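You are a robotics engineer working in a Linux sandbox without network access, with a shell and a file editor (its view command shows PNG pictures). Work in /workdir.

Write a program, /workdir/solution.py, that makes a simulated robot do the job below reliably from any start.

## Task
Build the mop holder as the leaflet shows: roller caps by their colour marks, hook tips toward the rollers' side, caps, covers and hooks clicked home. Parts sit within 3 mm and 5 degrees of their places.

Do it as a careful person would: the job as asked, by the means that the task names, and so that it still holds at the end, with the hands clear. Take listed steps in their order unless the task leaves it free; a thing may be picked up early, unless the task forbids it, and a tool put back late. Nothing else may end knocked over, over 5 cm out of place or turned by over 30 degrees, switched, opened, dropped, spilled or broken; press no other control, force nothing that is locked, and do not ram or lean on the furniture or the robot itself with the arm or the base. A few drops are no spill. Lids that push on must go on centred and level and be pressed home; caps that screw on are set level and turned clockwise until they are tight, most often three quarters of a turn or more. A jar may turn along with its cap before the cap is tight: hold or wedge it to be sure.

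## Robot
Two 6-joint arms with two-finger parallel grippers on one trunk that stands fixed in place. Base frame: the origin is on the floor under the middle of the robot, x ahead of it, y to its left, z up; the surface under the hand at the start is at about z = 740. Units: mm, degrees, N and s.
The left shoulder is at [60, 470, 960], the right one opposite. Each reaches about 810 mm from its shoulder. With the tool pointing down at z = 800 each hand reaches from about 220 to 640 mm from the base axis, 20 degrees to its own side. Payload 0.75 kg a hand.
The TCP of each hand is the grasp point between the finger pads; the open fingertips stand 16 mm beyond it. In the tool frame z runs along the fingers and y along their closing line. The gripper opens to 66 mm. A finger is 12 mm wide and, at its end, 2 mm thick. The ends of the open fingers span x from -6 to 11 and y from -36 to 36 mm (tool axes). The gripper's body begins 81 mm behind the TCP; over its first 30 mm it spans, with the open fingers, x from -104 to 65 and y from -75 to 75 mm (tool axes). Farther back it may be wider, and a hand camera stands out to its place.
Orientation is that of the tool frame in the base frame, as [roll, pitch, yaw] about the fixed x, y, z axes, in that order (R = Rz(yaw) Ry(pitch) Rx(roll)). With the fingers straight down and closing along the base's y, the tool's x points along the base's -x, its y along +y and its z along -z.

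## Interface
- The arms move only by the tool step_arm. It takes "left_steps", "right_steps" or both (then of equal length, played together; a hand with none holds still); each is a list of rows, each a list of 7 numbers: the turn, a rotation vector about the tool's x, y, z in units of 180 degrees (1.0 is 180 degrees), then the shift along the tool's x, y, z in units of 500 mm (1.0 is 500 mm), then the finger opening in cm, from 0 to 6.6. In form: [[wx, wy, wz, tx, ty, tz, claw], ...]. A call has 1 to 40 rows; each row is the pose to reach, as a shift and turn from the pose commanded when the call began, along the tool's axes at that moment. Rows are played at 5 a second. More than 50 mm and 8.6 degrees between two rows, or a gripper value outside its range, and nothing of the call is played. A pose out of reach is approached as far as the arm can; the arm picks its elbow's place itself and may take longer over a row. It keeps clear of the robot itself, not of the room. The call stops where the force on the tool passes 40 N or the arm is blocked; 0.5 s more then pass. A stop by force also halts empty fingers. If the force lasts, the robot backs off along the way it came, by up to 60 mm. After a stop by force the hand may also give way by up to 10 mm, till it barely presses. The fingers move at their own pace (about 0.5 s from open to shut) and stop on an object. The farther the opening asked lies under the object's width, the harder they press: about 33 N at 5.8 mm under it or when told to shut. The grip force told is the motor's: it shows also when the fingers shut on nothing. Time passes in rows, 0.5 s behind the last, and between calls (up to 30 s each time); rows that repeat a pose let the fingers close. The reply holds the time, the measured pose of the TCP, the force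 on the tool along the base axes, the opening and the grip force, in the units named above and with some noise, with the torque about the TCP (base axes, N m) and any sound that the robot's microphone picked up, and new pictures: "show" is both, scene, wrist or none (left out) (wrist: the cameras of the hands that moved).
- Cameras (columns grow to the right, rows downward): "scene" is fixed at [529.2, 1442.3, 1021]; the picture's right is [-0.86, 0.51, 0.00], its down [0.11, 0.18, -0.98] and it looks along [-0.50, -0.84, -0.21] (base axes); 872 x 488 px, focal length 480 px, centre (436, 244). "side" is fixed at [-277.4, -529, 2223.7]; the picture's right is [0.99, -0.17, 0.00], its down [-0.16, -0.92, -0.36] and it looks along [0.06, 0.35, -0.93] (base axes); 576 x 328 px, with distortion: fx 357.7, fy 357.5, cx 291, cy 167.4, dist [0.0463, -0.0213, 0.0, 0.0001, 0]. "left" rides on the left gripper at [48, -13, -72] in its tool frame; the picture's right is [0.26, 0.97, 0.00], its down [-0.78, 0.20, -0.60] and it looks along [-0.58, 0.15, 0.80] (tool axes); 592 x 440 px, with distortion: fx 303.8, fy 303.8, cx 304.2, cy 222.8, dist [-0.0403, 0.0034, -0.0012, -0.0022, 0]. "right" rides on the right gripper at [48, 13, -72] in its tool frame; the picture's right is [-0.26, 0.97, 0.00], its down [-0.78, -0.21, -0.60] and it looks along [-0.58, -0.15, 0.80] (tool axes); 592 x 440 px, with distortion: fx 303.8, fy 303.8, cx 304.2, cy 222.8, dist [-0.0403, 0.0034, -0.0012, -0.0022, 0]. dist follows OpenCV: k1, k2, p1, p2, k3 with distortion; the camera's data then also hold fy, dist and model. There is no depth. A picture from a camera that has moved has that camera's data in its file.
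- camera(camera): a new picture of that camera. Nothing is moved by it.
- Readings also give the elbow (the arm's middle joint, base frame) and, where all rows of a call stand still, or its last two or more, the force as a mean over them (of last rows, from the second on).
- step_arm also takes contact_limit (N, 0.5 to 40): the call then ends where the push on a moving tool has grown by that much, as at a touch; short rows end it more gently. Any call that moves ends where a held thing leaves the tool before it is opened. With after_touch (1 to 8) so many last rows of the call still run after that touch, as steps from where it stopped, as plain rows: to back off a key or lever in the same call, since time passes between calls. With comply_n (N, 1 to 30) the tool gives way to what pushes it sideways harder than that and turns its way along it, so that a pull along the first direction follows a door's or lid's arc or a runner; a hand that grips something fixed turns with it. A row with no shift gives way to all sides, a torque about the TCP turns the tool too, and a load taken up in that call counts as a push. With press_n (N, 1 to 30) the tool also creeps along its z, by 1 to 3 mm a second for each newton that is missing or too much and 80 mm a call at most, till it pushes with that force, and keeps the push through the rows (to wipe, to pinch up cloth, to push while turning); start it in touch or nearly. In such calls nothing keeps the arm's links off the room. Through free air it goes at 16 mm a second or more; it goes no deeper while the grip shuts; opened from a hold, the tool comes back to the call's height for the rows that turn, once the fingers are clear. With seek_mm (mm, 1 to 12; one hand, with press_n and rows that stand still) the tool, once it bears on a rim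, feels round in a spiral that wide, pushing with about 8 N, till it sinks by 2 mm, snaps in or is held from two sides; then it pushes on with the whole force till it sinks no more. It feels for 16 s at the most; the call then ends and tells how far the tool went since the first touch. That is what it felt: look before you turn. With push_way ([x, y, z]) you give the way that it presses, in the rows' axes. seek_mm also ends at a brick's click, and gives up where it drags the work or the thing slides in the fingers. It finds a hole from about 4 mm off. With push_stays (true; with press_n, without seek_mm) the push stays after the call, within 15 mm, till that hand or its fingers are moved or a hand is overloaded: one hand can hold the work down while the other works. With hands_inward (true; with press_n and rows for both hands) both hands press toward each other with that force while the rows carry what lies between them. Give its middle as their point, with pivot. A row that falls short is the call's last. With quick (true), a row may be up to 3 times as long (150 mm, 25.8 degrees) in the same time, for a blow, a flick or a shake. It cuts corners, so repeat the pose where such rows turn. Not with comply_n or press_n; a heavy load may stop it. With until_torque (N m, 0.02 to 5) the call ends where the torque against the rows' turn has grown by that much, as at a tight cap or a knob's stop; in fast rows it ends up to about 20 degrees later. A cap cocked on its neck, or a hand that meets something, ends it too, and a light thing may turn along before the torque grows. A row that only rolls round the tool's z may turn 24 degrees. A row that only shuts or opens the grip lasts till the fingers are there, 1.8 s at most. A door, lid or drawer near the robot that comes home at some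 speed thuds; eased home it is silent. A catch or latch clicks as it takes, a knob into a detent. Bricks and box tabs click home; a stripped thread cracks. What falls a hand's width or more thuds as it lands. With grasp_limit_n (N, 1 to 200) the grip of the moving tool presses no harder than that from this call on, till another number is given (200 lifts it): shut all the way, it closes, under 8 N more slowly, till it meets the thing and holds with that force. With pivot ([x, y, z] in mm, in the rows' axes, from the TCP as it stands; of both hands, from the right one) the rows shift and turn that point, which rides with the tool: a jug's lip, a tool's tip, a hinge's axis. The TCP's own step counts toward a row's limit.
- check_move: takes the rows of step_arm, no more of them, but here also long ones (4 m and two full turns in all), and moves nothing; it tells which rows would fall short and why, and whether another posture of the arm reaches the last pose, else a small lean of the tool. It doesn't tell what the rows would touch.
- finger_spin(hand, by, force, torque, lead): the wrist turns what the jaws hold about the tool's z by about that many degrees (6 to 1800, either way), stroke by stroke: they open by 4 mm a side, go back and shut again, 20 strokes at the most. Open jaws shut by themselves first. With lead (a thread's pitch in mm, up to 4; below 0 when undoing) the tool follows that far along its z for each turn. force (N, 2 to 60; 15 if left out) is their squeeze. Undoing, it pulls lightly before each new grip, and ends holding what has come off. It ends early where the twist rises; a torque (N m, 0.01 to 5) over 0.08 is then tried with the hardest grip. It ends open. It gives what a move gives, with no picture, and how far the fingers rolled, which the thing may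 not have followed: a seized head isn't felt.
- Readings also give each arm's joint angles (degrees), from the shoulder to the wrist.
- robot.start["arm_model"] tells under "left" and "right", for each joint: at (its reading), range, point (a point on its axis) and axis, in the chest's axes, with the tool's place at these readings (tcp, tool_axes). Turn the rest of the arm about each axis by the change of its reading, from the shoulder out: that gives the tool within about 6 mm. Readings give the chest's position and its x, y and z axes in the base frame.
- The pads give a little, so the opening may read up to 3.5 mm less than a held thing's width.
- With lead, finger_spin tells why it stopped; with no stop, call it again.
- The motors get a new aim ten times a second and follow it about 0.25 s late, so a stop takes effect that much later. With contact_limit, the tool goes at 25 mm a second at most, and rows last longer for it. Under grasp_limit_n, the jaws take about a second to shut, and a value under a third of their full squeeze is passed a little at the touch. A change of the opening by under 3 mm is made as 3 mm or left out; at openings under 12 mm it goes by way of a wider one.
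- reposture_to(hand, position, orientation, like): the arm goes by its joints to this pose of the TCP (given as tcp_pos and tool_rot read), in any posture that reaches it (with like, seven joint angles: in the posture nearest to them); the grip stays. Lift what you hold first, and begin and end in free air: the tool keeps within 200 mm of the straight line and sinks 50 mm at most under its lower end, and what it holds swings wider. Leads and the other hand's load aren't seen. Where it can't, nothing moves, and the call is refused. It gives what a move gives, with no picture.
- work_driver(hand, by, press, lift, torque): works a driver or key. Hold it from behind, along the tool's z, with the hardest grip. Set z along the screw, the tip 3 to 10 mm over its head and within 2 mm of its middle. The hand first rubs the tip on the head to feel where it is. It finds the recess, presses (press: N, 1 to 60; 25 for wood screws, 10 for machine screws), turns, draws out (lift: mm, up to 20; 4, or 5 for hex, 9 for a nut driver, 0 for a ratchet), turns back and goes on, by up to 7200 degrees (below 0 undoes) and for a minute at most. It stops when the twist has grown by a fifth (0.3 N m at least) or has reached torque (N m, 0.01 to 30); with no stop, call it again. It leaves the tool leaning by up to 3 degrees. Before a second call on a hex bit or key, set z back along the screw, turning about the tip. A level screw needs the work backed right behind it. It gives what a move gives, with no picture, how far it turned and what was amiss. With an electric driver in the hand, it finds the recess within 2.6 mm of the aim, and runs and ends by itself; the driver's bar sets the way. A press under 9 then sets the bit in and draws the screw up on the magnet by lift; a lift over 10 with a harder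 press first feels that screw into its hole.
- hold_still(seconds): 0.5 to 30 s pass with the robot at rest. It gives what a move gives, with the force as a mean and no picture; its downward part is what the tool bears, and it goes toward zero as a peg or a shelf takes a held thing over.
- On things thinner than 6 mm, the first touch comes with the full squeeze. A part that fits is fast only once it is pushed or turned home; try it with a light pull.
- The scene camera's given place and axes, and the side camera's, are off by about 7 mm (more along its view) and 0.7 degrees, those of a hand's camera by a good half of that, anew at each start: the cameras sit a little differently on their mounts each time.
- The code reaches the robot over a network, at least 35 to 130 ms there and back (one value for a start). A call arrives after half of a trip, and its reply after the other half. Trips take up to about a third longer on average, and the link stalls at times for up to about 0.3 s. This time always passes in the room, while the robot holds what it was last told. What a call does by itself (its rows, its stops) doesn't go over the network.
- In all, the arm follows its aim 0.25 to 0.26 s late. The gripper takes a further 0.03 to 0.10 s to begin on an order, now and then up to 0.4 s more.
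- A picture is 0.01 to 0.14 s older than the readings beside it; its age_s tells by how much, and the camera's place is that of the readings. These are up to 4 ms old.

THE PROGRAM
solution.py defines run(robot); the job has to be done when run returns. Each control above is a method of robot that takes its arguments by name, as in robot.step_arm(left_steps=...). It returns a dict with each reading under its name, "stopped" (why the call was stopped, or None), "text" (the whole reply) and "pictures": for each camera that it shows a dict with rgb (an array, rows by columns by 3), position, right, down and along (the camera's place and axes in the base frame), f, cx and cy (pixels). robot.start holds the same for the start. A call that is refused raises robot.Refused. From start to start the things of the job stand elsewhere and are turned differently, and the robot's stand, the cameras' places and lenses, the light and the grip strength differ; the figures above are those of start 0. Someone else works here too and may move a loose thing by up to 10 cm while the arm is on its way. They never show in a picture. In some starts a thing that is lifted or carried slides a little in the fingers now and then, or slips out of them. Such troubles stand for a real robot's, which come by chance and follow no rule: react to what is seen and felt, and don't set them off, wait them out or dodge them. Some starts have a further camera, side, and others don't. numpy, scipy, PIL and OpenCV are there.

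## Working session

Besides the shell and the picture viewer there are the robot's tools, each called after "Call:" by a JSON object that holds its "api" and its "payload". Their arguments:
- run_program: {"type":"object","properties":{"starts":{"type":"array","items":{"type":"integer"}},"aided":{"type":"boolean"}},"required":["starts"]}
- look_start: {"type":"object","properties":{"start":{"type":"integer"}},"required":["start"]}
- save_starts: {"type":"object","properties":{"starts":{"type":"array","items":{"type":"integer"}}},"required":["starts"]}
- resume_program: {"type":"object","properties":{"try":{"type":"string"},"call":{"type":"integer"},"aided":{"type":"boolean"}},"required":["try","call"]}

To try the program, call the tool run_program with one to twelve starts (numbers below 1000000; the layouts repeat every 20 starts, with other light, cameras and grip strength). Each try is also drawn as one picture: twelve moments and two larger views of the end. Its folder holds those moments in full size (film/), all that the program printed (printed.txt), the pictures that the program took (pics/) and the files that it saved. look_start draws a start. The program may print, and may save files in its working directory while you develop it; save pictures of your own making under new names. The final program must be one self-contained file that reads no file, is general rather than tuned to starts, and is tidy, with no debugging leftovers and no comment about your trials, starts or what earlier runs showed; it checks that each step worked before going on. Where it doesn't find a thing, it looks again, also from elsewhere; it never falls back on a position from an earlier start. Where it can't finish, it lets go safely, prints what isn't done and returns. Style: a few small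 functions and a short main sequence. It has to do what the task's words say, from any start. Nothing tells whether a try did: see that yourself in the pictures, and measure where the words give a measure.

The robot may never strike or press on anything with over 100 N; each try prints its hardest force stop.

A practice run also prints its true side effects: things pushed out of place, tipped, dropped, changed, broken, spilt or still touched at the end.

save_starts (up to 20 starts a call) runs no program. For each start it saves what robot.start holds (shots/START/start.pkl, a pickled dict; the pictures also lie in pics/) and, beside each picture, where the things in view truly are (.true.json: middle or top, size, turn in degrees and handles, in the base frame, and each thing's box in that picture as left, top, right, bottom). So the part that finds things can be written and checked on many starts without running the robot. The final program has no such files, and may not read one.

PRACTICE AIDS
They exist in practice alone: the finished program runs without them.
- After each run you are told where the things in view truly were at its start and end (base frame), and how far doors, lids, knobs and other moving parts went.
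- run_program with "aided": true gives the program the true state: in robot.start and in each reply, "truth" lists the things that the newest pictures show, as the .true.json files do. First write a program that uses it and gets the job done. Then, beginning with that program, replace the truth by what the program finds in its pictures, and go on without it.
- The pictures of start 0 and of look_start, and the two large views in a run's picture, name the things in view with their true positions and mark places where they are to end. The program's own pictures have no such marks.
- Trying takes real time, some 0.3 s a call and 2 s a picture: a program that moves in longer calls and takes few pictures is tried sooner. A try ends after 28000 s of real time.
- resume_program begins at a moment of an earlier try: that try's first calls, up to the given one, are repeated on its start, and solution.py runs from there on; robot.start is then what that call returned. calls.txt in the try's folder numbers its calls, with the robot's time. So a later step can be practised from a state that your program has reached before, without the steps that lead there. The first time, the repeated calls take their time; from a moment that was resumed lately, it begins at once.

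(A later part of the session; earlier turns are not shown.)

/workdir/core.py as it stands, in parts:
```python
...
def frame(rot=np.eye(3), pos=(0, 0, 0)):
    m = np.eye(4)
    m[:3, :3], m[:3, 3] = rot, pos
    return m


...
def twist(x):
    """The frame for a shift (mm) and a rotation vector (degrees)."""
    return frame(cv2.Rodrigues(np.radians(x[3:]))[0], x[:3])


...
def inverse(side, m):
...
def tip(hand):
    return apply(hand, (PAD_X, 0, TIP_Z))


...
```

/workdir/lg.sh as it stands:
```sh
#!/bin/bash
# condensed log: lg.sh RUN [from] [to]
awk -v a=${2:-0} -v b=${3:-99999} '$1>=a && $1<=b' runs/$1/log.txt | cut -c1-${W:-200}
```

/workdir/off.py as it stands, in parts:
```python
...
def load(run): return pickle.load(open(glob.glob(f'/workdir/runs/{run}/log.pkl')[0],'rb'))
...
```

```bash
cd /workdir && ./lg.sh 018_start2 71 121; ./lg.sh 018_start2 700 800; echo; ./lg.sh 018_start1 | grep -v "lower\|push\|sees\|plate\|heard\|settled\|down\|pick\|in hand"; echo;  ./lg.sh 018_start11 | grep -v "lower\|push\|sees\|plate\|heard\|settled\|down\|pick\|in hand"
```

```text
  71 right plate 240 0.95 [379.8 -79.3 -89.6] wanted [381.7 -79.2 -90.1]
  71 level [57.5 24. ] right cost 3.3 from [ 533.5 -502.1  743.9] to [ 404.2 -136.6  752. ] FINAL lean -10.0 -10.0 yaw 85.6 90.4 t 0.1
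  75    sees le(535,-502)99/96 co(519,-431)86/93
  79    pick [-0.4  0.1  1.1] width 10.8 moved [ 1.8 -0.8 -1.3]
  82    in hand 45 1.00 [ 0.4  0.2 -0.3  0.1  1.2  0.1]
  82    plate 238 0.99 [-0.1 -0.2 -0.2  0.1  0.  -0.2] [-0. -0. -0.  0.  0. -0.]
  88    settled False 5 [-0.  -0.1  9.3] q [ 46.6  43.2  78.4  -5.   64.6 -34.8]
  89       lower [-0.   0.1  8.1] [-0.6, -0.7, 2.7]
  90       lower [ 0.1 -0.   6.4] [-3.2, -1.9, 1.0]
  91       lower [0.5 0.9 5.1] [-1.8, -2.4, 2.4]
  92       lower [1.7 2.2 4.7] [-2.0, -0.5, 11.3]
  93       lower [1.7 2.3 4.7] [-1.1, -0.3, 10.5]
  94       push 4 [1.9 2.5 4.6] [-3.2, -1.6, 10.2]
  99    RESULT level - 4.6 56 0.74 [-0.2  0.3 12.9  0.  -0.  -0.6]
  99 roller [-140.   12.] left cost 0.4 from [398.7 274.2 743.6] to [391.8  60.7 752. ] FINAL lean 5.1 5.0 yaw -30.0 -44.4 t 0.7
 103    sees ro(399,272)97/97 ro(393,322)94/84 bl(442,242)99/91 gr(478,281)95/90
 106    pick [-0.2 -0.6  0.4] width 26.6 moved [ 0.4 -1.3  0. ]
 109    in hand 67 0.88 [ 0.3  0.1  0.4  0.  -0.9 -0. ]
 109    plate 146 0.94 [-0.2 -0.2  0.2  0.   0.   0. ] [-0.1 -0.1  0.1  0.   0.   0. ]
 111    settled True 1 [-0.2 -0.2 37.2] q [-49.5  41.3  74.5  -3.4  60.   -7.5]
 112       lower [ 0.9 -0.4 35.3] [-5.0, 6.6, 0.0]
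 113       lower [-1.4  0.7 31.7] [1.1, -0.9, 0.7]
 114       lower [-0.2  0.9 31.2] [-4.9, 5.3, 1.8]
 115       lower [ 1.  -1.  30.9] [-4.6, 5.0, -0.2]
 116       push 4 [-3.8  3.1 25.6] [1.6, -3.8, 2.3]
 121    RESULT roller - 25.6 56 0.81 [ 0.   0.  -0.5  0.   0.   0. ]
 121 roller [-90.  12.] left cost 1.3 from [403.6 223.9 743.5] to [390.2  12.5 752. ] FINAL lean 10.0 10.0 yaw -30.0 -59.0 t 0.5
 700    RESULT hook clicked -1.6 53 0.66 [ 0.   0.4 -0.3  0.   0.  -0.3]
 700 cover [-205.   12.] right cost 23.4 from [ 518.2 -430.3  744. ] to [384.2 132.1 752. ] FINAL lean 30.0 30.0 yaw 75.0 59.7 t 0.2
 703    sees co(457,-407)71/95 co(518,-430)98/94
 708    pick [-0.5  0.1 -0.5] width 26.8 moved [ 0.4 -0.6 -1.2]
 711    in hand 35 0.66 [ 0.3  0.2 -0.5  0.1 -3.5 -0.1]
 711    plate 129 0.90 [ 0.1 -0.6 -0.5 -0.  -0.  -0.1] [-0.  -0.1 -0.2 -0.  -0.  -0. ]
 717    settled False 5 [-0.3 -3.   9.4] q [61.6 66.5 35.8  0.1 51.3  8.3]
 718       lower [-0.1 -0.8  7. ] [-6.8, -12.9, 2.9]
 719       lower [0.7 0.5 7.1] [-1.5, -4.6, 4.3]
 720       lower [-0.6 -1.6  3.6] [7.2, 13.3, -2.0]
 721       lower [-0.4  0.2  1.8] [-3.6, -7.2, 3.9]
 722       lower [-0.2  0.4  1.8] [-6.8, -12.0, 4.4]
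 723       lower [0.2 1.1 1.6] [-4.5, -6.8, 8.3]
 724       push 4 [-0.3 -0.1  1.2] [-3.9, -5.0, 9.1]
 725    heard snap
 725       push 9 [-0.5 -0.3  0. ] [4.5, 10.7, 16.7]
 730    RESULT cover clicked 0.0 68 0.93 [ 0.2  0.1  0.4 -0.   0.   0. ]
 730 cover [205.  12.] right cost 0.3 from [ 457.  -407.4  743.9] to [ 378.4 -277.9  752. ] FINAL lean 0.1 0.0 yaw 15.0 29.2 t 0.1
 733    sees co(456,-407)98/93
 736    pick [-0.5 -0.3  1.2] width 26.8 moved [-0.5  0.3  0.4]
 739    in hand 60 1.00 [ 0.2  0.1  0.6 -0.2  1.6 -0. ]
 739    plate 33 0.28 [ 0.  -0.6  0.1 -0.  -0.  -0.1] None

   0 left mount 0.97 [ 50.8 -11.  -70.3]
   1 right mount 1.00 [ 47.5  12.4 -68.1]
  23 left tray [441.5 372.8] 8.0
  25 right tray [ 442.1 -320.5] 2.9
  49 left holds 9.4
  57 right holds 9.4
  82 level [57.5 24. ] right cost 3.9 from [ 540.8 -260.1  743.9] to [393.9 -36.1 752. ] FINAL lean 5.0 5.0 yaw -18.5 90.4 t 0.1
 114    RESULT level - -0.1 72 0.96 [-0.1  0.4  0.7 -0.  -0.  -0.2]
 114 roller [-140.   12.] left cost 0.2 from [395.  366.  743.5] to [380.6 160.4 752. ] FINAL lean 0.1 0.0 yaw -15.0 -44.4 t 0.6
 149    RESULT roller - -0.8 63 0.83 [ 0.   0.  -1.4  0.   0.  -0.1]
 149 roller [-90.  12.] left cost 0.1 from [342.7 308.9 743.7] to [381.6 109.  752. ] FINAL lean 0.0 0.0 yaw -30.0 -44.5 t 0.5
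 170    RESULT roller - 28.7 44 0.68 [-0.2  0.1 -0.5 -0.1 -0.1  0. ]
 170 roller [-25.  12.] left cost 0.6 from [402.8 314.1 743.3] to [381.4  45.1 752. ] FINAL lean 5.0 5.0 yaw -15.0 -44.4 t 0.4
 203    RESULT roller - -0.6 58 0.72 [ 0.2 -0.  -0.2  0.   0.  -0. ]
 203 roller [25. 12.] left cost 4.9 from [417.9 414.7 742.6] to [381.7  -5.2 752. ] FINAL lean 10.0 10.0 yaw 45.0 -59.5 t 0.3
 230    RESULT roller - 17.2 39 0.53 [ 0.   0.  -0.3  0.  -0.   0. ]
 230 roller [90. 12.] left cost 11.4 from [337.2 355.5 743.2] to [380.  -66.7 752. ] FINAL lean 25.0 25.0 yaw 90.0 -74.5 t 0.2
 266    RESULT roller - -1.3 75 0.78 [-0.  -0.1 -0.6  0.  -0.  -0.1]
 266 roller [140.  12.] left cost 15.9 from [314.1 414.4 743.8] to [ 379.5 -113.8  752. ] FINAL lean 30.0 30.0 yaw 105.0 -59.9 t 0.1
 292    RESULT roller - 25.4 60 0.86 [-0.1 -0.   0.1 -0.  -0.   0. ]
 292 red [-140.   12.] left cost 0.2 from [524.5 434.2 743.8] to [377.5 166.8 776.2] FINAL lean 0.0 0.0 yaw 0.0 -44.9 t 0.3
 326    RESULT red - -2.2 56 1.00 [-0.2 -0.   0.2  0.  -0.   0. ]
 326 red [-90.  12.] left cost 0.7 from [468.5 424.6 743.3] to [377.  118.4 776.2] FINAL lean -10.0 -10.0 yaw 15.0 -44.6 t 0.1
 351    RESULT red clicked -0.4 52 1.00 [-0.1 -0.1  0.2  0.  -0.  -0. ]
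 351 blue [-25.  12.] left cost 0.4 from [505.5 340.6 742.7] to [376.5  55.  776.2] FINAL lean 5.1 5.0 yaw -15.0 -44.5 t 0.2
 381    RESULT blue clicked -1.8 58 1.00 [-0.1  0.1 -1.4  0.   0.  -0. ]
 381 blue [25. 12.] left cost 3.2 from [462.9 314.  743.1] to [376.3   5.5 776.2] FINAL lean 10.0 10.0 yaw -60.0 -59.5 t 0.1
 409    RESULT blue clicked -1.9 60 1.00 [-0.1  0.1 -0.6  0.  -0.   0. ]
 409 green [90. 12.] left cost 6.4 from [557.3 393.7 743.7] to [375.3 -56.9 776.2] FINAL lean 20.0 20.0 yaw 15.0 -59.5 t 0.2
 444    RESULT green - -3.4 65 1.00 [ 0.2  0.  -0.  -0.   0.   0. ]
 444 green [140.  12.] left cost 26.9 from [475.2 389.7 741.7] to [ 373.3 -104.   776.2] FINAL lean 30.1 30.0 yaw 75.0 -60.0 t 0.3
 468    RESULT green - -2.9 45 0.66 [-0.2  0.2 -0.6 -0.  -0.   0. ]
 468 hook [-172.5  -28. ] right cost 37.1 from [ 404.  -283.4  744. ] to [436.   0. 740.]  lean 20.0 20.0 yaw -91.3 60.0 t 1.0
 489 hook [-172.5  -28. ] left cost 9.2 from [436.3  -0.1 740.6] to [333.4 208.1 752. ] FINAL lean 19.9 20.0 yaw -31.0 90.0 t 1.0
 524    RESULT hook - -0.3 92 0.87 [-0.  -0.   0.1 -0.   0.2 -0.3]
 524 hook [-57.5 -28. ] right cost 14.8 from [ 336.7 -285.8  744.5] to [334.6  93.6 752. ] FINAL lean 25.0 25.0 yaw 99.7 90.3 t 0.6
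 556 hook [ 57.5 -28. ] right cost 3.1 from [ 338.2 -366.7  744.3] to [334.4 -22.3 752. ] FINAL lean 0.0 0.0 yaw -7.5 0.2 t 0.5

   0 left mount 0.99 [ 51.6 -12.6 -68.1]
   1 right mount 1.00 [ 47.   13.2 -70.9]
  23 left tray [424.  337.7] 2.1
  32 right tray [ 398.5 -373.7] 0.7
  53 left holds 9.4
  59 right holds 9.6
  78 level [57.5 24. ] right cost 12.1 from [ 383.  -308.3  744. ] to [367.4 -77.8 752. ] FINAL lean 5.0 5.0 yaw -19.5 88.1 t 0.1
 105    RESULT level - -0.2 70 0.93 [-0.   0.2 -0.6  0.  -0.  -0.3]
 105 roller [-140.   12.] left cost 0.3 from [369.7 337.4 743.5] to [362.4 120.1 752. ] FINAL lean -4.9 -5.0 yaw -30.0 -61.7 t 0.7
 140    RESULT roller - 15.3 60 0.88 [-0.  -0.1 -2.2  0.   0.   0. ]
 140 roller [-90.  12.] left cost 0.2 from [402.2 284.7 743. ] to [359.7  72.1 752. ] FINAL lean 0.1 0.0 yaw -30.0 -61.5 t 0.5
 165    RESULT roller - 16.0 50 0.72 [ 0.  -0.2 -2.3  0.   0.   0. ]
 165 roller [-25.  12.] left cost 1.8 from [400.3 389.9 742.8] to [355.3  11.5 752. ] FINAL lean 5.0 5.0 yaw -15.0 -61.1 t 0.4
 167    not there
 167 roller [-25.  12.] left cost 2.0 from [394.6 374.6 743.2] to [355.3  11.5 752. ] FINAL lean 5.1 5.0 yaw -15.0 -61.1 t 0.4
 169    not there
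 169 roller [-25.  12.] left cost 0.9 from [384.8 306.9 742.9] to [355.3  11.5 752. ] FINAL lean 5.1 5.0 yaw -30.0 -61.1 t 0.4
 197    RESULT roller - -1.8 65 0.79 [ 0.1 -0.  -0.9  0.1  0.   0. ]
 197 roller [25. 12.] left cost 5.8 from [340.1 274.6 743.3] to [353.8 -37.6 752. ] FINAL lean 15.1 15.0 yaw -105.0 -61.1 t 0.3
 226    RESULT roller - -1.4 60 0.68 [-0.1  0.1 -1.3 -0.  -0.   0. ]
 226 roller [90. 12.] left cost 13.9 from [309.9 335.3 743.6] to [ 351.  -101.1  752. ] FINAL lean 30.0 30.0 yaw -150.0 -76.2 t 0.2
 253    RESULT roller - -1.0 78 0.76 [ 0.1 -0.3 -0.5  0.1  0.   0. ]
 253 roller [140.  12.] left cost 23.5 from [297.5 397.1 743.9] to [261.   0. 740.]  lean -5.0 -5.0 yaw -60.0 -75.0 t 0.3
 269 roller [140.  12.] right cost 0.3 from [259.7   0.2 739.1] to [ 348.6 -150.9  752. ] FINAL lean -0.0 0.0 yaw 60.0 43.5 t 0.1
 299    RESULT roller - -0.7 51 0.65 [-0.1 -0.   0.1  0.  -0.   0. ]
 299 red [-140.   12.] left cost 0.3 from [505.7 393.9 744. ] to [353.2 130.  776.2] FINAL lean -0.0 0.0 yaw -15.0 -61.1 t 0.2
 330    RESULT red clicked -2.0 57 1.00 [-0.2 -0.3 -0.1  0.   0.  -0. ]
 330 red [-90.  12.] left cost 0.2 from [445.8 391.8 743.8] to [352.   80.6 776.2] FINAL lean 0.0 0.0 yaw -15.0 -61.1 t 0.1
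 364    RESULT red clicked -2.5 58 1.00 [-0.2 -0.2 -0.3  0.   0.   0. ]
 364 blue [-25.  12.] left cost 0.3 from [449.5 290.1 742.8] to [350.2  16.9 776.2] FINAL lean 5.0 5.0 yaw -30.0 -60.9 t 0.1
 390    RESULT blue clicked -2.2 59 1.00 [-0.  -0.1 -1.3  0.   0.   0. ]
 390 blue [25. 12.] left cost 6.4 from [492.  245.1 739.1] to [348.  -30.8 776.2] FINAL lean 15.0 15.0 yaw 90.0 -60.9 t 0.1
 417    RESULT blue clicked -2.1 64 1.00 [ 0. -0. -1.  0.  0.  0.]
 417 green [90. 12.] left cost 12.3 from [508.1 342.9 742.7] to [345.6 -93.9 776.2] FINAL lean 30.0 30.0 yaw -75.0 -90.9 t 0.2
 443    RESULT green - -3.3 59 0.88 [ 0.2 -0.7 -5.1  0.1  0.  -0. ]
 443 green [140.  12.] left cost 20.6 from [446.6 341.5 742.5] to [261.   0. 740.]  lean 0.1 0.0 yaw -30.0 -75.0 t 0.3
 459 green [140.  12.] right cost 0.3 from [259.7   2.1 738. ] to [ 344.7 -144.3  776.2] FINAL lean -0.0 0.0 yaw 60.0 44.1 t 0.1
 490    RESULT green clicked -2.0 57 1.00 [-0.2  0.  -2.3  0.  -0.  -0. ]
 490 hook [-172.5  -28. ] right cost 23.4 from [ 293.9 -335.3  744. ] to [261.   0. 740.]  lean -5.0 -5.0 yaw 6.8 30.0 t 0.9
 504 hook [-172.5  -28. ] left cost 1.5 from [263.1   1.8 739.8] to [309.8 168.8 752. ] FINAL lean 0.3 0.0 yaw -60.3 -90.9 t 0.8
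 536    RESULT hook clicked 0.1 56 0.65 [ 0.1 -0.1  0.1  0.1  0.1  0. ]
 536 hook [-57.5 -28. ] right cost 39.1 from [ 311.2 -350.6  754.3] to [261.    0.  744.4]  lean -30.0 34.0 yaw -77.5 120.0 t 0.9
 555 hook [-57.5 -28. ] left cost 1.4 from [264.2  -5.9 740.3] to [308.3  55.5 752. ] FINAL lean -0.2 0.0 yaw -61.1 -91.0 t 0.5
 584    RESULT hook clicked -0.2 40 0.46 [ 0.   0.2  0.4  0.   0.  -0.1]
 584 hook [ 57.5 -28. ] right cost 2.0 from [ 297.2 -412.3  744.2] to [306.9 -60.1 752. ] FINAL lean -10.2 -10.0 yaw -10.0 -1.0 t 0.4
 615    RESULT hook - 7.9 0 0.00 [-0.   0.  -0.1 -0.  -0.   0. ]
 615 hook [172.5 -28. ] right cost 157.4 from [ 348.5 -500.4  750.5] to [ 400.  -342.   754.5]  lean -10.0 -10.0 yaw -29.0 151.0 t 0.4
 630 hook [172.5 -28. ] right cost 38.2 from [ 400.6 -341.5  755.6] to [ 404.  -342.   747.1]  lean -29.9 42.0 yaw -28.1 120.0 t 0.4
 646 hook [172.5 -28. ] right cost 1.6 from [ 403.4 -339.8  744.5] to [ 304.7 -175.1  752. ] FINAL lean -9.8 -10.0 yaw 31.0 -1.1 t 0.1
 672    RESULT hook clicked -1.8 63 0.77 [ 0.1  0.3  0.1  0.  -0.   0.1]
 672 cover [-205.   12.] right cost 20.9 from [ 466.4 -344.3  744.4] to [261.   0. 740.]  lean 5.0 5.0 yaw 15.0 60.0 t 0.5
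 687 cover [-205.   12.] left cost 0.2 from [259.1  -2.6 740.5] to [351.2 201.9 752. ] FINAL lean -0.0 0.0 yaw -75.0 -46.5 t 0.4
 716    RESULT cover clicked -0.1 58 0.88 [-0.2 -0.2  0.5  0.1 -0.   0. ]
 716 cover [205.  12.] right cost 0.3 from [ 418.3 -413.8  744. ] to [ 340.1 -206.6  752. ] FINAL lean 0.0 0.0 yaw -0.0 43.8 t 0.1
 743    RESULT cover clicked 0.2 65 0.96 [-0.  -0.1  0.2  0.  -0.  -0. ]
```

```bash
cd /workdir && ./lg.sh 018_start1 292 326; ./lg.sh 018_start1 409 600
```

```text
 292    RESULT roller - 25.4 60 0.86 [-0.1 -0.   0.1 -0.  -0.   0. ]
 292 red [-140.   12.] left cost 0.2 from [524.5 434.2 743.8] to [377.5 166.8 776.2] FINAL lean 0.0 0.0 yaw 0.0 -44.9 t 0.3
 294    sees re(525,434)99/97
 299    pick [-0.1  0.3  0.1] width 21.1 moved [ 0.8  0.6 -1.3]
 302    in hand 46 0.98 [-0.9 -0.   1.8 -0.  -1.5 -0. ]
 302    plate 199 0.86 [-0.8  0.   0.   0.  -0.   0.2] [-0.2  0.1  0.  -0.  -0.   0. ]
 308    settled False 5 [ 0.4 -0.7 13.7] q [-43.3  30.1  95.7  -4.   53.6   1.3]
 309       lower [ 0.6 -1.3 11.7] [0.7, -1.1, 2.3]
 310       lower [ 1.4 -1.6 10.2] [1.9, -0.4, 2.6]
 311       lower [ 0.9 -1.4  9. ] [2.4, -1.9, 3.0]
 312       lower [ 0.6 -1.3  7.9] [0.8, -1.9, 1.7]
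 313       lower [-1.   0.5  6.7] [-1.2, 0.8, 2.4]
 314       lower [ 0.6 -0.7  5.6] [-1.5, 2.6, 1.6]
 315       lower [ 0.3 -0.2  3.7] [2.0, -2.2, 2.0]
 316       lower [ 0.1 -0.5  0.4] [-5.2, 5.1, 2.0]
 317       push 4 [ 0.1 -0.3 -0. ] [3.3, -3.6, 10.8]
 318       push 9 [-0.1 -0.  -0.1] [2.3, -2.0, 16.5]
 319       push 14 [-0.1  0.1 -0.3] [2.2, -1.8, 20.3]
 320       push 19 [-0.3  0.2 -1.4] [1.7, -2.1, 24.1]
 321       push 24 [-0.3  0.3 -2.2] [5.4, -5.4, 24.3]
 326    RESULT red - -2.2 56 1.00 [-0.2 -0.   0.2  0.  -0.   0. ]
 326 red [-90.  12.] left cost 0.7 from [468.5 424.6 743.3] to [377.  118.4 776.2] FINAL lean -10.0 -10.0 yaw 15.0 -44.6 t 0.1
 409    RESULT blue clicked -1.9 60 1.00 [-0.1  0.1 -0.6  0.  -0.   0. ]
 409 green [90. 12.] left cost 6.4 from [557.3 393.7 743.7] to [375.3 -56.9 776.2] FINAL lean 20.0 20.0 yaw 15.0 -59.5 t 0.2
 411    sees gr(560,393)99/97
 417    pick [0.2 0.2 0.4] width 20.7 moved [ 3.1 -0.3 -2.6]
 420    in hand 49 1.00 [-1.   0.2  1.5  0.   2.1 -0. ]
 420    plate 196 0.76 [ 0.6 -1.  -0.4  0.  -0.1  0.1] [ 0.3 -0.5 -0.3  0.  -0.1  0. ]
 426    settled False 5 [ 0.3 -0.9 15.1] q [-58.8  47.1  66.2  -4.   42.6   0.5]
 427       lower [-0.3 -2.  16.4] [0.4, -1.4, 1.2]
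 428       lower [-1.   1.1 12.8] [-3.7, 8.1, 0.3]
 429       lower [-0.3 -1.3  9.9] [-3.8, 6.6, 1.4]
 430       lower [ 0.5 -0.8  8.4] [0.6, -0.5, 1.7]
 431       lower [1.5 0.5 7.6] [0.5, -2.6, 2.1]
 432       lower [0.7 0.1 6.3] [1.2, -3.0, 2.6]
 433       lower [ 0.9 -0.5  5.9] [1.8, -4.5, 4.6]
 434       lower [ 1.  -0.6  5.5] [1.2, -2.1, 5.4]
 435       push 4 [-0.4  1.5 -0.2] [2.2, -3.3, 8.4]
 436       push 9 [-0.1  0.9 -0.8] [3.6, -5.0, 18.2]
 437       push 14 [-0.4  1.  -1. ] [2.6, -2.5, 23.8]
 438       push 19 [-0.7  1.4 -1.4] [3.0, -5.5, 23.4]
 439       push 24 [-1.2  2.1 -3.4] [6.1, -9.5, 27.2]
 444    RESULT green - -3.4 65 1.00 [ 0.2  0.  -0.  -0.   0.   0. ]
 444 green [140.  12.] left cost 26.9 from [475.2 389.7 741.7] to [ 373.3 -104.   776.2] FINAL lean 30.1 30.0 yaw 75.0 -60.0 t 0.3
 446    sees gr(477,390)99/98
 449    pick [-0.8  0.   0.4] width 21.1 moved [ 2.4  1.  -0.4]
 452    in hand 47 1.00 [-0.7  0.2  0.7  0.   2.8  0. ]
 452    plate 191 0.91 [ 0.4 -0.1  0.4  0.  -0.  -0.1] [ 0.2 -0.1  0.3  0.  -0.  -0. ]
 455    settled True 2 [ 0.  -0.  12.1] q [-61.4  50.4  63.9  -1.8  31.6  -3.1]
 456       lower [-0.5  0.8  9.8] [5.9, -9.6, -2.3]
 457       lower [ 0.2  0.1 10.4] [-3.7, 7.6, 1.9]
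 458       lower [ 0.5 -0.5 10.5] [-4.5, 8.7, 1.7]
 459       push 4 [-1.2  0.5  7. ] [0.8, -0.7, 8.9]
 460       push 9 [-1.   0.   6.7] [0.7, -1.0, 15.4]
 461       push 14 [-1.9  3.3  0.4] [1.3, -4.3, 18.9]
 462       push 19 [-1.9  3.  -0.1] [2.0, -5.8, 24.8]
 463       push 24 [-2.4  3.4 -2.9] [3.2, -7.5, 26.8]
 468    RESULT green - -2.9 45 0.66 [-0.2  0.2 -0.6 -0.  -0.   0. ]
 468 hook [-172.5  -28. ] right cost 37.1 from [ 404.  -283.4  744. ] to [436.   0. 740.]  lean 20.0 20.0 yaw -91.3 60.0 t 1.0
 472    sees ho(336,-285)94/96 ho(406,-280)99/97
 479    pick [-0.3  0.  -1.1] width 21.4 moved [2.4 2.5 1.6]
 482    in hand 93 1.00 [ 0.2  0.3  1.4 -0.4 -0.2 -0.2]
 485    down [-0.1 -0.1  0.6]
 489    sees ho(436,0)83/92
 489 hook [-172.5  -28. ] left cost 9.2 from [436.3  -0.1 740.6] to [333.4 208.1 752. ] FINAL lean 19.9 20.0 yaw -31.0 90.0 t 1.0
 493    sees ho(436,0)96/98
 499    pick [-0.9  0.4 -0.6] width 21.4 moved [-0.2  0.5  0.9]
 502    in hand 103 0.96 [-0.   0.1  1.4  0.1 -2.  -0. ]
 502    plate 118 0.91 [ 1.1  0.8  0.   0.1 -0.1  0. ] [ 0.1  0.1 -0.   0.  -0.   0. ]
 506    settled True 3 [-0.1  0.2 13.9] q [ -49.5   31.   102.5    8.7   58.8 -147. ]
 507       lower [-0.2  1.  13.4] [-2.4, 3.3, 1.7]
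 508       lower [-0.5  0.8 12.5] [-3.4, 3.4, 0.7]
 509       lower [-0.5  0.6  9.5] [-2.4, 1.5, 1.8]
 510       lower [ 0.2 -0.2  7.9] [-2.4, 1.9, 1.5]
 511       lower [-0.8  0.6  6.5] [-2.8, 3.3, 1.2]
 512       lower [-1.1  1.3  3.6] [-2.2, 3.1, 2.6]
 513       lower [0.  0.6 1.6] [-5.7, 5.7, 11.4]
 514    heard snap
 514       lower [0.8 0.2 0.3] [-1.3, -1.4, 16.7]
 515       push 4 [0.6 0.3 0.3] [0.8, -2.4, 14.6]
 516       push 9 [0.6 0.3 0.2] [2.1, -2.7, 16.8]
 517       push 14 [0.6 0.2 0. ] [3.0, -3.1, 22.3]
 518       push 19 [ 0.6  0.3 -0.1] [3.4, -5.4, 28.5]
 519       push 24 [ 0.5  0.2 -0.3] [0.6, -1.7, 32.7]
 524    RESULT hook - -0.3 92 0.87 [-0.  -0.   0.1 -0.   0.2 -0.3]
 524 hook [-57.5 -28. ] right cost 14.8 from [ 336.7 -285.8  744.5] to [334.6  93.6 752. ] FINAL lean 25.0 25.0 yaw 99.7 90.3 t 0.6
 528    sees ho(334,-285)98/97 st(258,-289)0/0
 534    pick [0.2 0.1 0.4] width 21.4 moved [-2.   0.3  0.2]
 537    in hand 104 0.90 [-0.2  0.   0.3 -0.3 -0.2  0.2]
 537    plate 172 0.75 [ 0.5 -3.  -0.4 -0.2  0.2 -0.1] [ 0.1 -0.3 -0.  -0.   0.1  0. ]
 543    settled False 5 [ 0.9 -2.5 10.5] q [ 59.6  52.7  62.5  15.7  46.8 -40.9]
 544       lower [ 0.3 -0.2  8.7] [-3.8, -4.5, 3.5]
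 545       lower [-1.  -0.9  4.6] [1.4, 3.4, 1.8]
 546       lower [-0.4 -0.2  1.7] [-5.7, -9.7, 5.1]
 547       lower [-0.3 -0.   1.7] [-5.8, -7.5, 5.6]
 548       lower [-0.2  0.1  1.7] [-5.5, -6.8, 6.2]
 549       push 4 [ 0.3 -0.   1.6] [-1.7, -2.4, 9.0]
 550       push 9 [0.1 0.1 1.5] [2.1, 3.5, 17.5]
 551    heard snap
 551       push 14 [-0.1 -0.8  0.8] [3.9, 8.0, 16.5]
 556 hook [ 57.5 -28. ] right cost 3.1 from [ 338.2 -366.7  744.3] to [334.4 -22.3 752. ] FINAL lean 0.0 0.0 yaw -7.5 0.2 t 0.5
 559    sees ho(339,-365)98/97 ho_(433,-370)99/93
 565    pick [ 1.6  1.1 -0.1] width 21.4 moved [1.4 0.8 0.9]
 568    in hand 52 0.48 [-0.1  0.3  0.2  0.2 -0.5  0. ]
 568    in hand 45 0.54 [ -7.3   0.3   0.8   0.2 -13.3  -0.1]
 568    plate 179 0.75 [ 5.3 -2.5  0.2  0.1 -0.   3.2] [ 0.2 -0.1  0.2  0.  -0.   0.1]
```

```bash
cd /workdir && cat > jl.py <<'E'
"""joint-level listing: python3 jl.py RUN lo hi"""
import sys
from off import *
def joints_log(run):
    L=load(run)[0]; cmd={}; out=[]
    for n,(name,kw,r) in enumerate(L,1):
        if name=='reposture_to':
            cmd[kw['hand']]=frame(Rotation.from_euler('xyz',kw['orientation'],degrees=True).as_matrix(),kw['position']); s=kw['hand']; rows=0
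        elif name=='step_arm':
            s='left' if 'left_steps' in kw else 'right'; row=np.array(kw[s+'_steps'][-1]); rows=len(kw[s+'_steps'])
            cmd[s]=cmd[s]@twist(np.r_[row[3:6]*500,row[:3]*180])
        else: continue
        read=frame(Rotation.from_euler('xyz',r[s+'_tool_rot'],degrees=True).as_matrix(),r[s+'_tcp_pos'])
        out.append((n,s,rows,inverse(s,cmd[s]),inverse(s,read),np.array(r[s+'_force']),r['clock'],tip(read)))
    return out
if __name__=='__main__':
    np.set_printoptions(precision=2,suppress=True,linewidth=200,floatmode='fixed',sign=' ')
    last={}
    for n,s,rows,c,q,f,t,p in joints_log(sys.argv[1]):
        if s in last and int(sys.argv[2])<=n<=int(sys.argv[3]):
            print(n,s[0],rows,'%.1f'%(t-last[s][2]),'dc',(c-last[s][0])[:5],'dq',(q-last[s][1])[:5],'lag',(q-c)[:5],'dp',p-last[s][3])
        last[s]=(c,q,t,p)
E
python3 jl.py 018_start1 300 322; python3 jl.py 018_start1 450 463;  python3 jl.py 018_start2 80 94; python3 jl.py 018_start3 300 312
```

```text
300 l 4 1.5 dc [ 0.00 -8.35 -1.66 -0.28  7.32] dq [ 0.04 -5.91 -1.33  0.09  7.34] lag [-0.06  2.64  0.49  0.10  0.05] dp [ 0.26 -0.54 54.21]
301 l 11 2.9 dc [-39.58  -2.23   8.08   0.32  -3.66] dq [-39.43  -4.95   8.49   0.25  -3.84] lag [ 0.09 -0.08  0.90  0.03 -0.13] dp [-155.62 -268.25    2.26]
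303 l 3 1.4 dc [ 0.38  1.25 -1.00 -0.48  1.34] dq [ 0.15  1.37 -1.16 -0.46  1.27] lag [-0.14  0.04  0.74  0.05 -0.20] dp [-0.73  0.08 -5.61]
304 l 1 0.9 dc [-0.29  0.16  0.88  0.33 -0.72] dq [-0.05  0.26 -0.09  0.23 -0.26] lag [ 0.10  0.15 -0.23 -0.05  0.26] dp [ 0.87 -0.25 -1.71]
305 l 1 0.8 dc [ 0.01  0.08 -0.12 -0.34  0.52] dq [-0.11  0.18 -0.01 -0.25  0.03] lag [-0.01  0.24 -0.12  0.05 -0.24] dp [-1.49 -0.81 -1.28]
306 l 1 0.8 dc [ 0.26 -2.11 -0.06  0.40  0.07] dq [ 0.22 -0.11  0.06  0.00  0.05] lag [-0.06  2.25 -0.00 -0.36 -0.25] dp [ 0.99  1.39  0.60]
307 l 1 0.8 dc [-0.30  0.01  0.02 -0.14 -0.02] dq [ 0.01 -0.01 -0.01  0.00  0.13] lag [ 0.26  2.24 -0.04 -0.21 -0.10] dp [-0.22  0.33  0.11]
308 l 1 0.9 dc [ 0.01  0.01 -0.01 -0.00 -0.38] dq [-0.08 -0.05  0.04 -0.00 -0.10] lag [ 0.16  2.17  0.01 -0.21  0.18] dp [-0.28 -0.63  0.19]
309 l 1 0.8 dc [-0.05  2.17  0.11  0.10 -0.29] dq [-0.04  0.31 -0.09 -0.01 -0.22] lag [ 0.17  0.31 -0.19 -0.32  0.25] dp [ 0.20 -0.60 -2.00]
310 l 1 0.8 dc [ 0.01  0.16  0.06  0.00 -0.28] dq [ 0.05  0.16  0.04 -0.02 -0.40] lag [ 0.21  0.31 -0.21 -0.34  0.14] dp [ 0.84 -0.24 -1.41]
311 l 1 0.8 dc [-0.01  0.13  0.04  0.00 -0.15] dq [-0.03  0.06  0.18 -0.01 -0.24] lag [ 0.20  0.24 -0.08 -0.35  0.05] dp [-0.50  0.20 -1.20]
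312 l 1 0.9 dc [-0.01  0.14  0.10  0.00 -0.10] dq [-0.06  0.09  0.11  0.12 -0.21] lag [ 0.15  0.19 -0.06 -0.24 -0.07] dp [-0.28  0.12 -1.20]
313 l 1 0.8 dc [ 0.31  0.13  0.03  0.00  0.33] dq [ 0.02  0.07  0.16  0.00  0.27] lag [-0.14  0.12  0.07 -0.24 -0.12] dp [-1.61  1.70 -1.17]
314 l 1 0.8 dc [ 0.00  0.13 -0.71  0.00 -0.68] dq [ 0.04  0.24 -0.18 -0.01 -0.37] lag [-0.10  0.24  0.60 -0.24  0.19] dp [ 1.66 -1.08 -1.12]
315 l 1 0.8 dc [-0.30  0.15  0.79  0.00 -0.18] dq [ 0.03 -0.04  0.50 -0.04 -0.75] lag [ 0.23  0.04  0.31 -0.28 -0.38] dp [-0.23  0.56 -1.82]
316 l 2 1.0 dc [-0.00  0.47 -0.77  0.00 -0.29] dq [-0.04  0.63 -0.36 -0.00  0.13] lag [ 0.19  0.20  0.72 -0.29  0.05] dp [-0.19 -0.31 -3.38]
317 l 5 1.7 dc [ 0.15  0.42  1.00 -0.12  0.31] dq [ 0.02  0.03  0.05 -0.00 -0.07] lag [ 0.06 -0.19 -0.23 -0.17 -0.34] dp [ 0.00  0.20 -0.40]
318 l 5 1.6 dc [ 0.00  0.66  0.34  0.04 -0.07] dq [ 0.00  0.02 -0.02  0.00  0.09] lag [ 0.06 -0.83 -0.58 -0.20 -0.17] dp [-0.22  0.22 -0.09]
319 l 5 1.7 dc [-0.00  0.62  0.33  0.04 -0.03] dq [-0.09 -0.00  0.04  0.25 -0.05] lag [-0.03 -1.45 -0.87  0.01 -0.20] dp [-0.06  0.14 -0.20]
320 l 5 1.6 dc [ 0.00  0.63  0.33  0.04 -0.04] dq [ 0.05  0.05  0.19 -0.14 -0.33] lag [ 0.02 -2.04 -1.01 -0.17 -0.49] dp [-0.10  0.16 -1.10]
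321 l 5 1.6 dc [-0.00  0.75  0.35  0.04 -0.17] dq [-0.04  0.08  0.04  0.12 -0.12] lag [-0.01 -2.71 -1.32 -0.08 -0.44] dp [ 0.02  0.12 -0.80]
322 l 5 1.6 dc [-0.05 -3.98 -1.75 -0.04 -0.13] dq [ 0.05 -0.11 -0.02 -0.12  0.33] lag [ 0.08  1.17  0.41 -0.15  0.02] dp [-0.56  0.52  0.91]
450 l 5 1.7 dc [  0.00 -10.01  -0.42  -3.40   7.04] dq [ 0.07 -7.90 -0.46 -3.15  7.21] lag [ 0.00  2.40  0.71  0.10 -0.11] dp [  0.05   0.41  61.00]
451 l 27 6.0 dc [-37.36  23.52 -39.73 -32.45 -21.91] dq [-37.30  21.22 -39.54 -32.91 -22.24] lag [ 0.07  0.09  0.90 -0.36 -0.44] dp [-103.96 -495.95    4.52]
453 l 2 1.2 dc [ 0.28 -3.43  4.07  0.49 -5.80] dq [ 0.05 -0.25  2.87  1.00 -4.81] lag [-0.16  3.28 -0.30  0.15  0.55] dp [ 3.37  0.65 -7.17]
454 l 1 1.0 dc [-0.33  0.14 -0.24 -0.39  0.27] dq [-0.04 -0.12  0.23 -0.53 -0.22] lag [ 0.13  3.02  0.16  0.01  0.06] dp [-1.36 -0.57  0.32]
455 l 1 0.8 dc [ 0.32 -0.06  0.13  0.28 -0.14] dq [-0.00 -0.00 -0.04  0.30  0.04] lag [-0.19  3.07 -0.00  0.03  0.24] dp [ 0.54  0.22  0.20]
456 l 1 0.8 dc [ 0.01  0.08  0.56 -0.38 -0.98] dq [ 0.10 -0.18  1.00 -0.51 -1.22] lag [-0.10  2.81  0.44 -0.10  0.00] dp [-0.19  0.98 -2.15]
457 l 1 0.9 dc [-0.30  2.71 -0.83  0.48 -0.19] dq [ 0.03 -0.06  0.16 -0.00 -0.49] lag [ 0.23  0.04  1.42 -0.58 -0.30] dp [ 0.76 -0.59  0.65]
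458 l 1 0.9 dc [ 0.00 -0.06 -0.23 -0.00  0.65] dq [-0.21  0.30 -0.72  1.11  0.74] lag [ 0.02  0.40  0.93  0.53 -0.20] dp [-0.03 -0.76 -0.14]
459 l 5 1.6 dc [ 0.21  0.56  1.25 -0.54  0.28] dq [ 0.06  0.22  0.08 -0.80  0.17] lag [-0.14  0.06 -0.24  0.27 -0.31] dp [-1.57  0.96 -3.45]
460 l 5 1.7 dc [-0.00  1.27  0.58  0.04 -0.13] dq [ 0.06 -0.02  0.21 -0.36 -0.49] lag [-0.08 -1.22 -0.62 -0.13 -0.66] dp [ 0.31 -0.39 -0.16]
461 l 5 1.6 dc [ 0.00  0.94  0.54  0.02  0.23] dq [-0.05  0.25  0.59  0.65 -0.24] lag [-0.12 -1.91 -0.57  0.50 -1.13] dp [-0.91  3.19 -6.47]
462 l 5 1.6 dc [ 0.00  1.56  0.58  0.05 -0.43] dq [ 0.08  0.03  0.14 -0.50 -0.36] lag [-0.04 -3.44 -1.01 -0.05 -1.06] dp [ 0.19 -0.27 -0.48]
463 l 5 1.6 dc [-0.00  0.98  0.54  0.02  0.20] dq [-0.04  0.11  0.41  0.11 -0.61] lag [-0.08 -4.31 -1.15  0.04 -1.87] dp [-0.47  0.49 -2.79]
80 r 3 1.3 dc [ 0.00 -5.80 -0.89  0.89  3.93] dq [-0.09 -3.44 -0.45  0.77  3.86] lag [-0.04  2.64  0.66 -0.05 -0.27] dp [  0.07   0.06  30.38]
81 r 14 3.4 dc [46.86  7.82 -9.01  4.08  9.87] dq [46.81  5.37 -8.84  4.25  9.73] lag [-0.09  0.19  0.83  0.12 -0.41] dp [-134.45  366.05   -6.85]
83 r 2 1.1 dc [-0.66  0.13  0.81  1.03 -1.97] dq [-0.32  0.39  0.09  0.70 -1.36] lag [ 0.24  0.45  0.12 -0.21  0.19] dp [ 2.11  2.11 -4.52]
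84 r 1 0.8 dc [-0.03  0.18 -0.11 -0.36 -0.21] dq [-0.19  0.13  0.09  0.10 -0.52] lag [ 0.08  0.40  0.33  0.25 -0.12] dp [ 1.41 -0.21 -1.73]
85 r 1 0.8 dc [ 0.30 -0.01 -0.00 -0.00  0.44] dq [-0.00  0.05  0.05 -0.08  0.34] lag [-0.22  0.46  0.38  0.18 -0.22] dp [-0.97 -1.51 -0.46]
86 r 1 0.8 dc [ 0.00 -2.24 -0.03  0.43 -0.49] dq [ 0.14 -0.06 -0.05  0.03 -0.24] lag [-0.09  2.64  0.35 -0.23  0.03] dp [ 0.07  1.98  0.57]
87 r 1 0.8 dc [-0.26  0.00  0.02 -0.40  0.41] dq [-0.04 -0.10  0.04  0.03 -0.16] lag [ 0.13  2.54  0.37  0.21 -0.54] dp [ 0.64  0.35  0.58]
88 r 1 0.8 dc [-0.02  2.22  0.09  0.04 -0.02] dq [-0.01 -0.00 -0.03 -0.08  0.46] lag [ 0.14  0.32  0.25  0.09 -0.06] dp [-0.76 -1.41  0.34]
89 r 1 0.8 dc [-0.01  0.05  0.06  0.29 -0.74] dq [-0.08  0.11  0.04  0.23 -0.24] lag [ 0.07  0.38  0.22  0.02  0.44] dp [ 0.06  0.26 -1.22]
90 r 1 0.8 dc [ 0.31  0.13  0.01 -0.41 -0.29] dq [ 0.04  0.20  0.00 -0.16 -0.17] lag [-0.20  0.44  0.21  0.28  0.56] dp [ 0.13 -0.13 -1.69]
91 r 1 0.8 dc [-0.00  0.14  0.02 -0.04 -0.33] dq [ 0.12  0.21 -0.12 -0.20 -0.21] lag [-0.08  0.51  0.08  0.12  0.68] dp [ 0.38  0.89 -1.30]
92 r 1 0.7 dc [-0.30  0.09  0.01  0.35 -0.28] dq [-0.04  0.02 -0.02  0.08 -0.44] lag [ 0.18  0.44  0.05 -0.16  0.52] dp [ 1.16  1.21 -0.34]
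93 r 2 1.0 dc [-0.00  0.04  0.00 -0.00 -0.01] dq [-0.06  0.01 -0.04  0.16  0.00] lag [ 0.12  0.41  0.01  0.01  0.53] dp [ 0.06  0.13 -0.01]
94 r 5 1.6 dc [ 0.15  0.32  0.24 -0.14  0.31] dq [ 0.02 -0.04  0.09 -0.03 -0.19] lag [-0.02  0.06 -0.13  0.12  0.03] dp [ 0.13  0.23 -0.11]
300 l 5 1.6 dc [ 0.10  5.03  0.46 -0.56 -5.85] dq [ 0.17  5.05  0.30  0.06 -5.35] lag [-0.13  0.17 -0.34  0.25  0.29] dp [  1.42   0.73 -28.60]
301 l 1 0.8 dc [-0.31  0.14  0.05 -0.05 -0.12] dq [ 0.00  0.21  0.09 -0.01 -0.30] lag [ 0.18  0.24 -0.31  0.30  0.11] dp [-0.30  0.20 -1.40]
302 l 2 1.1 dc [ 0.00  0.00  0.00 -0.00 -0.00] dq [ 0.01  0.02  0.03 -0.00 -0.05] lag [ 0.18  0.26 -0.28  0.29  0.06] dp [-0.10  0.10 -0.20]
303 l 4 1.5 dc [  0.00 -10.56  -2.04   0.50  10.58] dq [-0.09 -8.56 -1.62  0.05 10.49] lag [ 0.09  2.26  0.15 -0.16 -0.04] dp [ 0.01 -0.97 52.22]
304 l 10 2.6 dc [-24.53  31.86 -53.59  -0.37  23.10] dq [-24.46  30.42 -54.02  -0.24  23.64] lag [ 0.17  0.83 -0.28 -0.03  0.50] dp [  26.86 -261.87    1.91]
306 l 2 1.1 dc [ 0.34  1.02 -0.75 -0.20  0.70] dq [-0.03  0.90 -0.52  0.07  0.55] lag [-0.20  0.70 -0.06  0.24  0.35] dp [-0.84  1.14 -5.54]
307 l 1 0.8 dc [-0.00  0.15  0.80 -0.00 -0.71] dq [ 0.04  0.04  0.46  0.03 -0.69] lag [-0.16  0.58 -0.40  0.27  0.37] dp [ 0.24  0.45 -2.51]
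308 l 1 0.7 dc [ 0.01  0.23 -0.77 -0.00 -0.17] dq [ 0.02  0.24 -0.24 -0.09 -0.11] lag [-0.15  0.59  0.13  0.18  0.43] dp [ 0.60 -1.04 -1.01]
309 l 1 0.8 dc [-0.01  0.15  0.74 -0.00 -0.13] dq [-0.02  0.01  0.37 -0.11 -0.39] lag [-0.16  0.46 -0.25  0.07  0.17] dp [-0.92  0.28 -1.80]
310 l 1 0.8 dc [ 0.01  0.17 -0.79 -0.00  0.34] dq [ 0.07  0.16 -0.17 -0.05  0.31] lag [-0.11  0.45  0.38  0.02  0.14] dp [ 0.04  0.76 -0.58]
311 l 1 0.8 dc [-0.32  0.15 -0.02  0.30 -0.57] dq [-0.17  0.10 -0.17  0.41 -0.38] lag [ 0.04  0.39  0.22  0.13  0.33] dp [ 1.17 -1.84 -0.13]
312 l 5 1.6 dc [ 0.21  0.40  0.98 -0.32  0.47] dq [-0.02  0.40  0.34 -0.15  0.15] lag [-0.18  0.39 -0.41  0.30  0.00] dp [-2.79  2.68 -5.14]
```

```bash
cd /workdir && python3 off.py 018_start3 z 616 618 622 630 646 661 664 666 676
```

```text
(no output)
```

View /workdir/v/a.png

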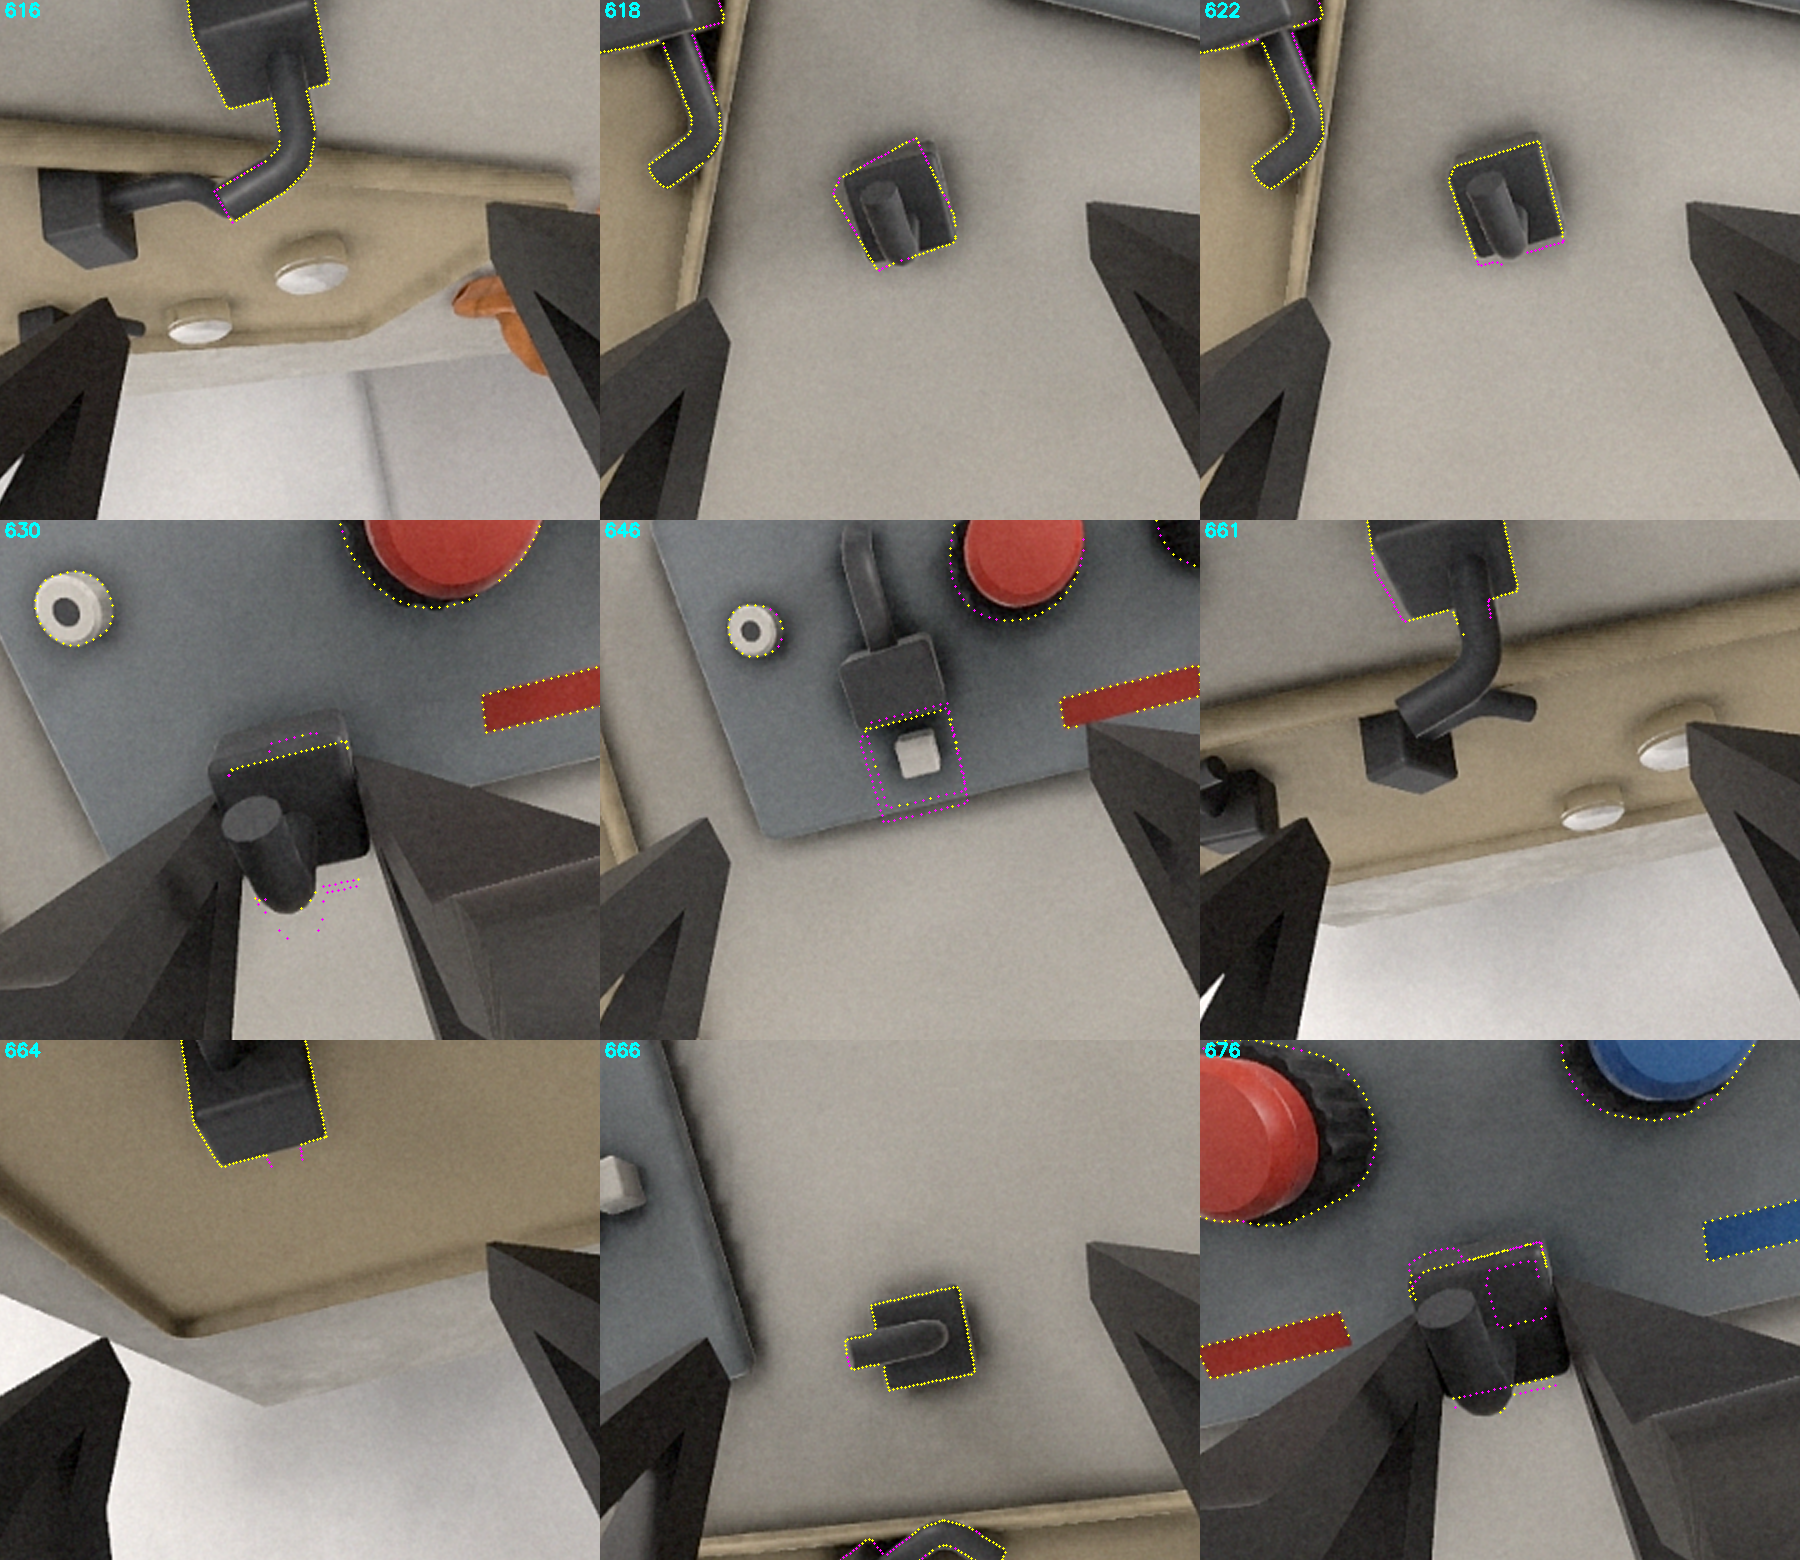

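```bash
cd /workdir && python3 off.py 018_start2 730 739 99 018_start1 537 556 568 018_start11 443 615 599-603
```

```text
(no output)
```

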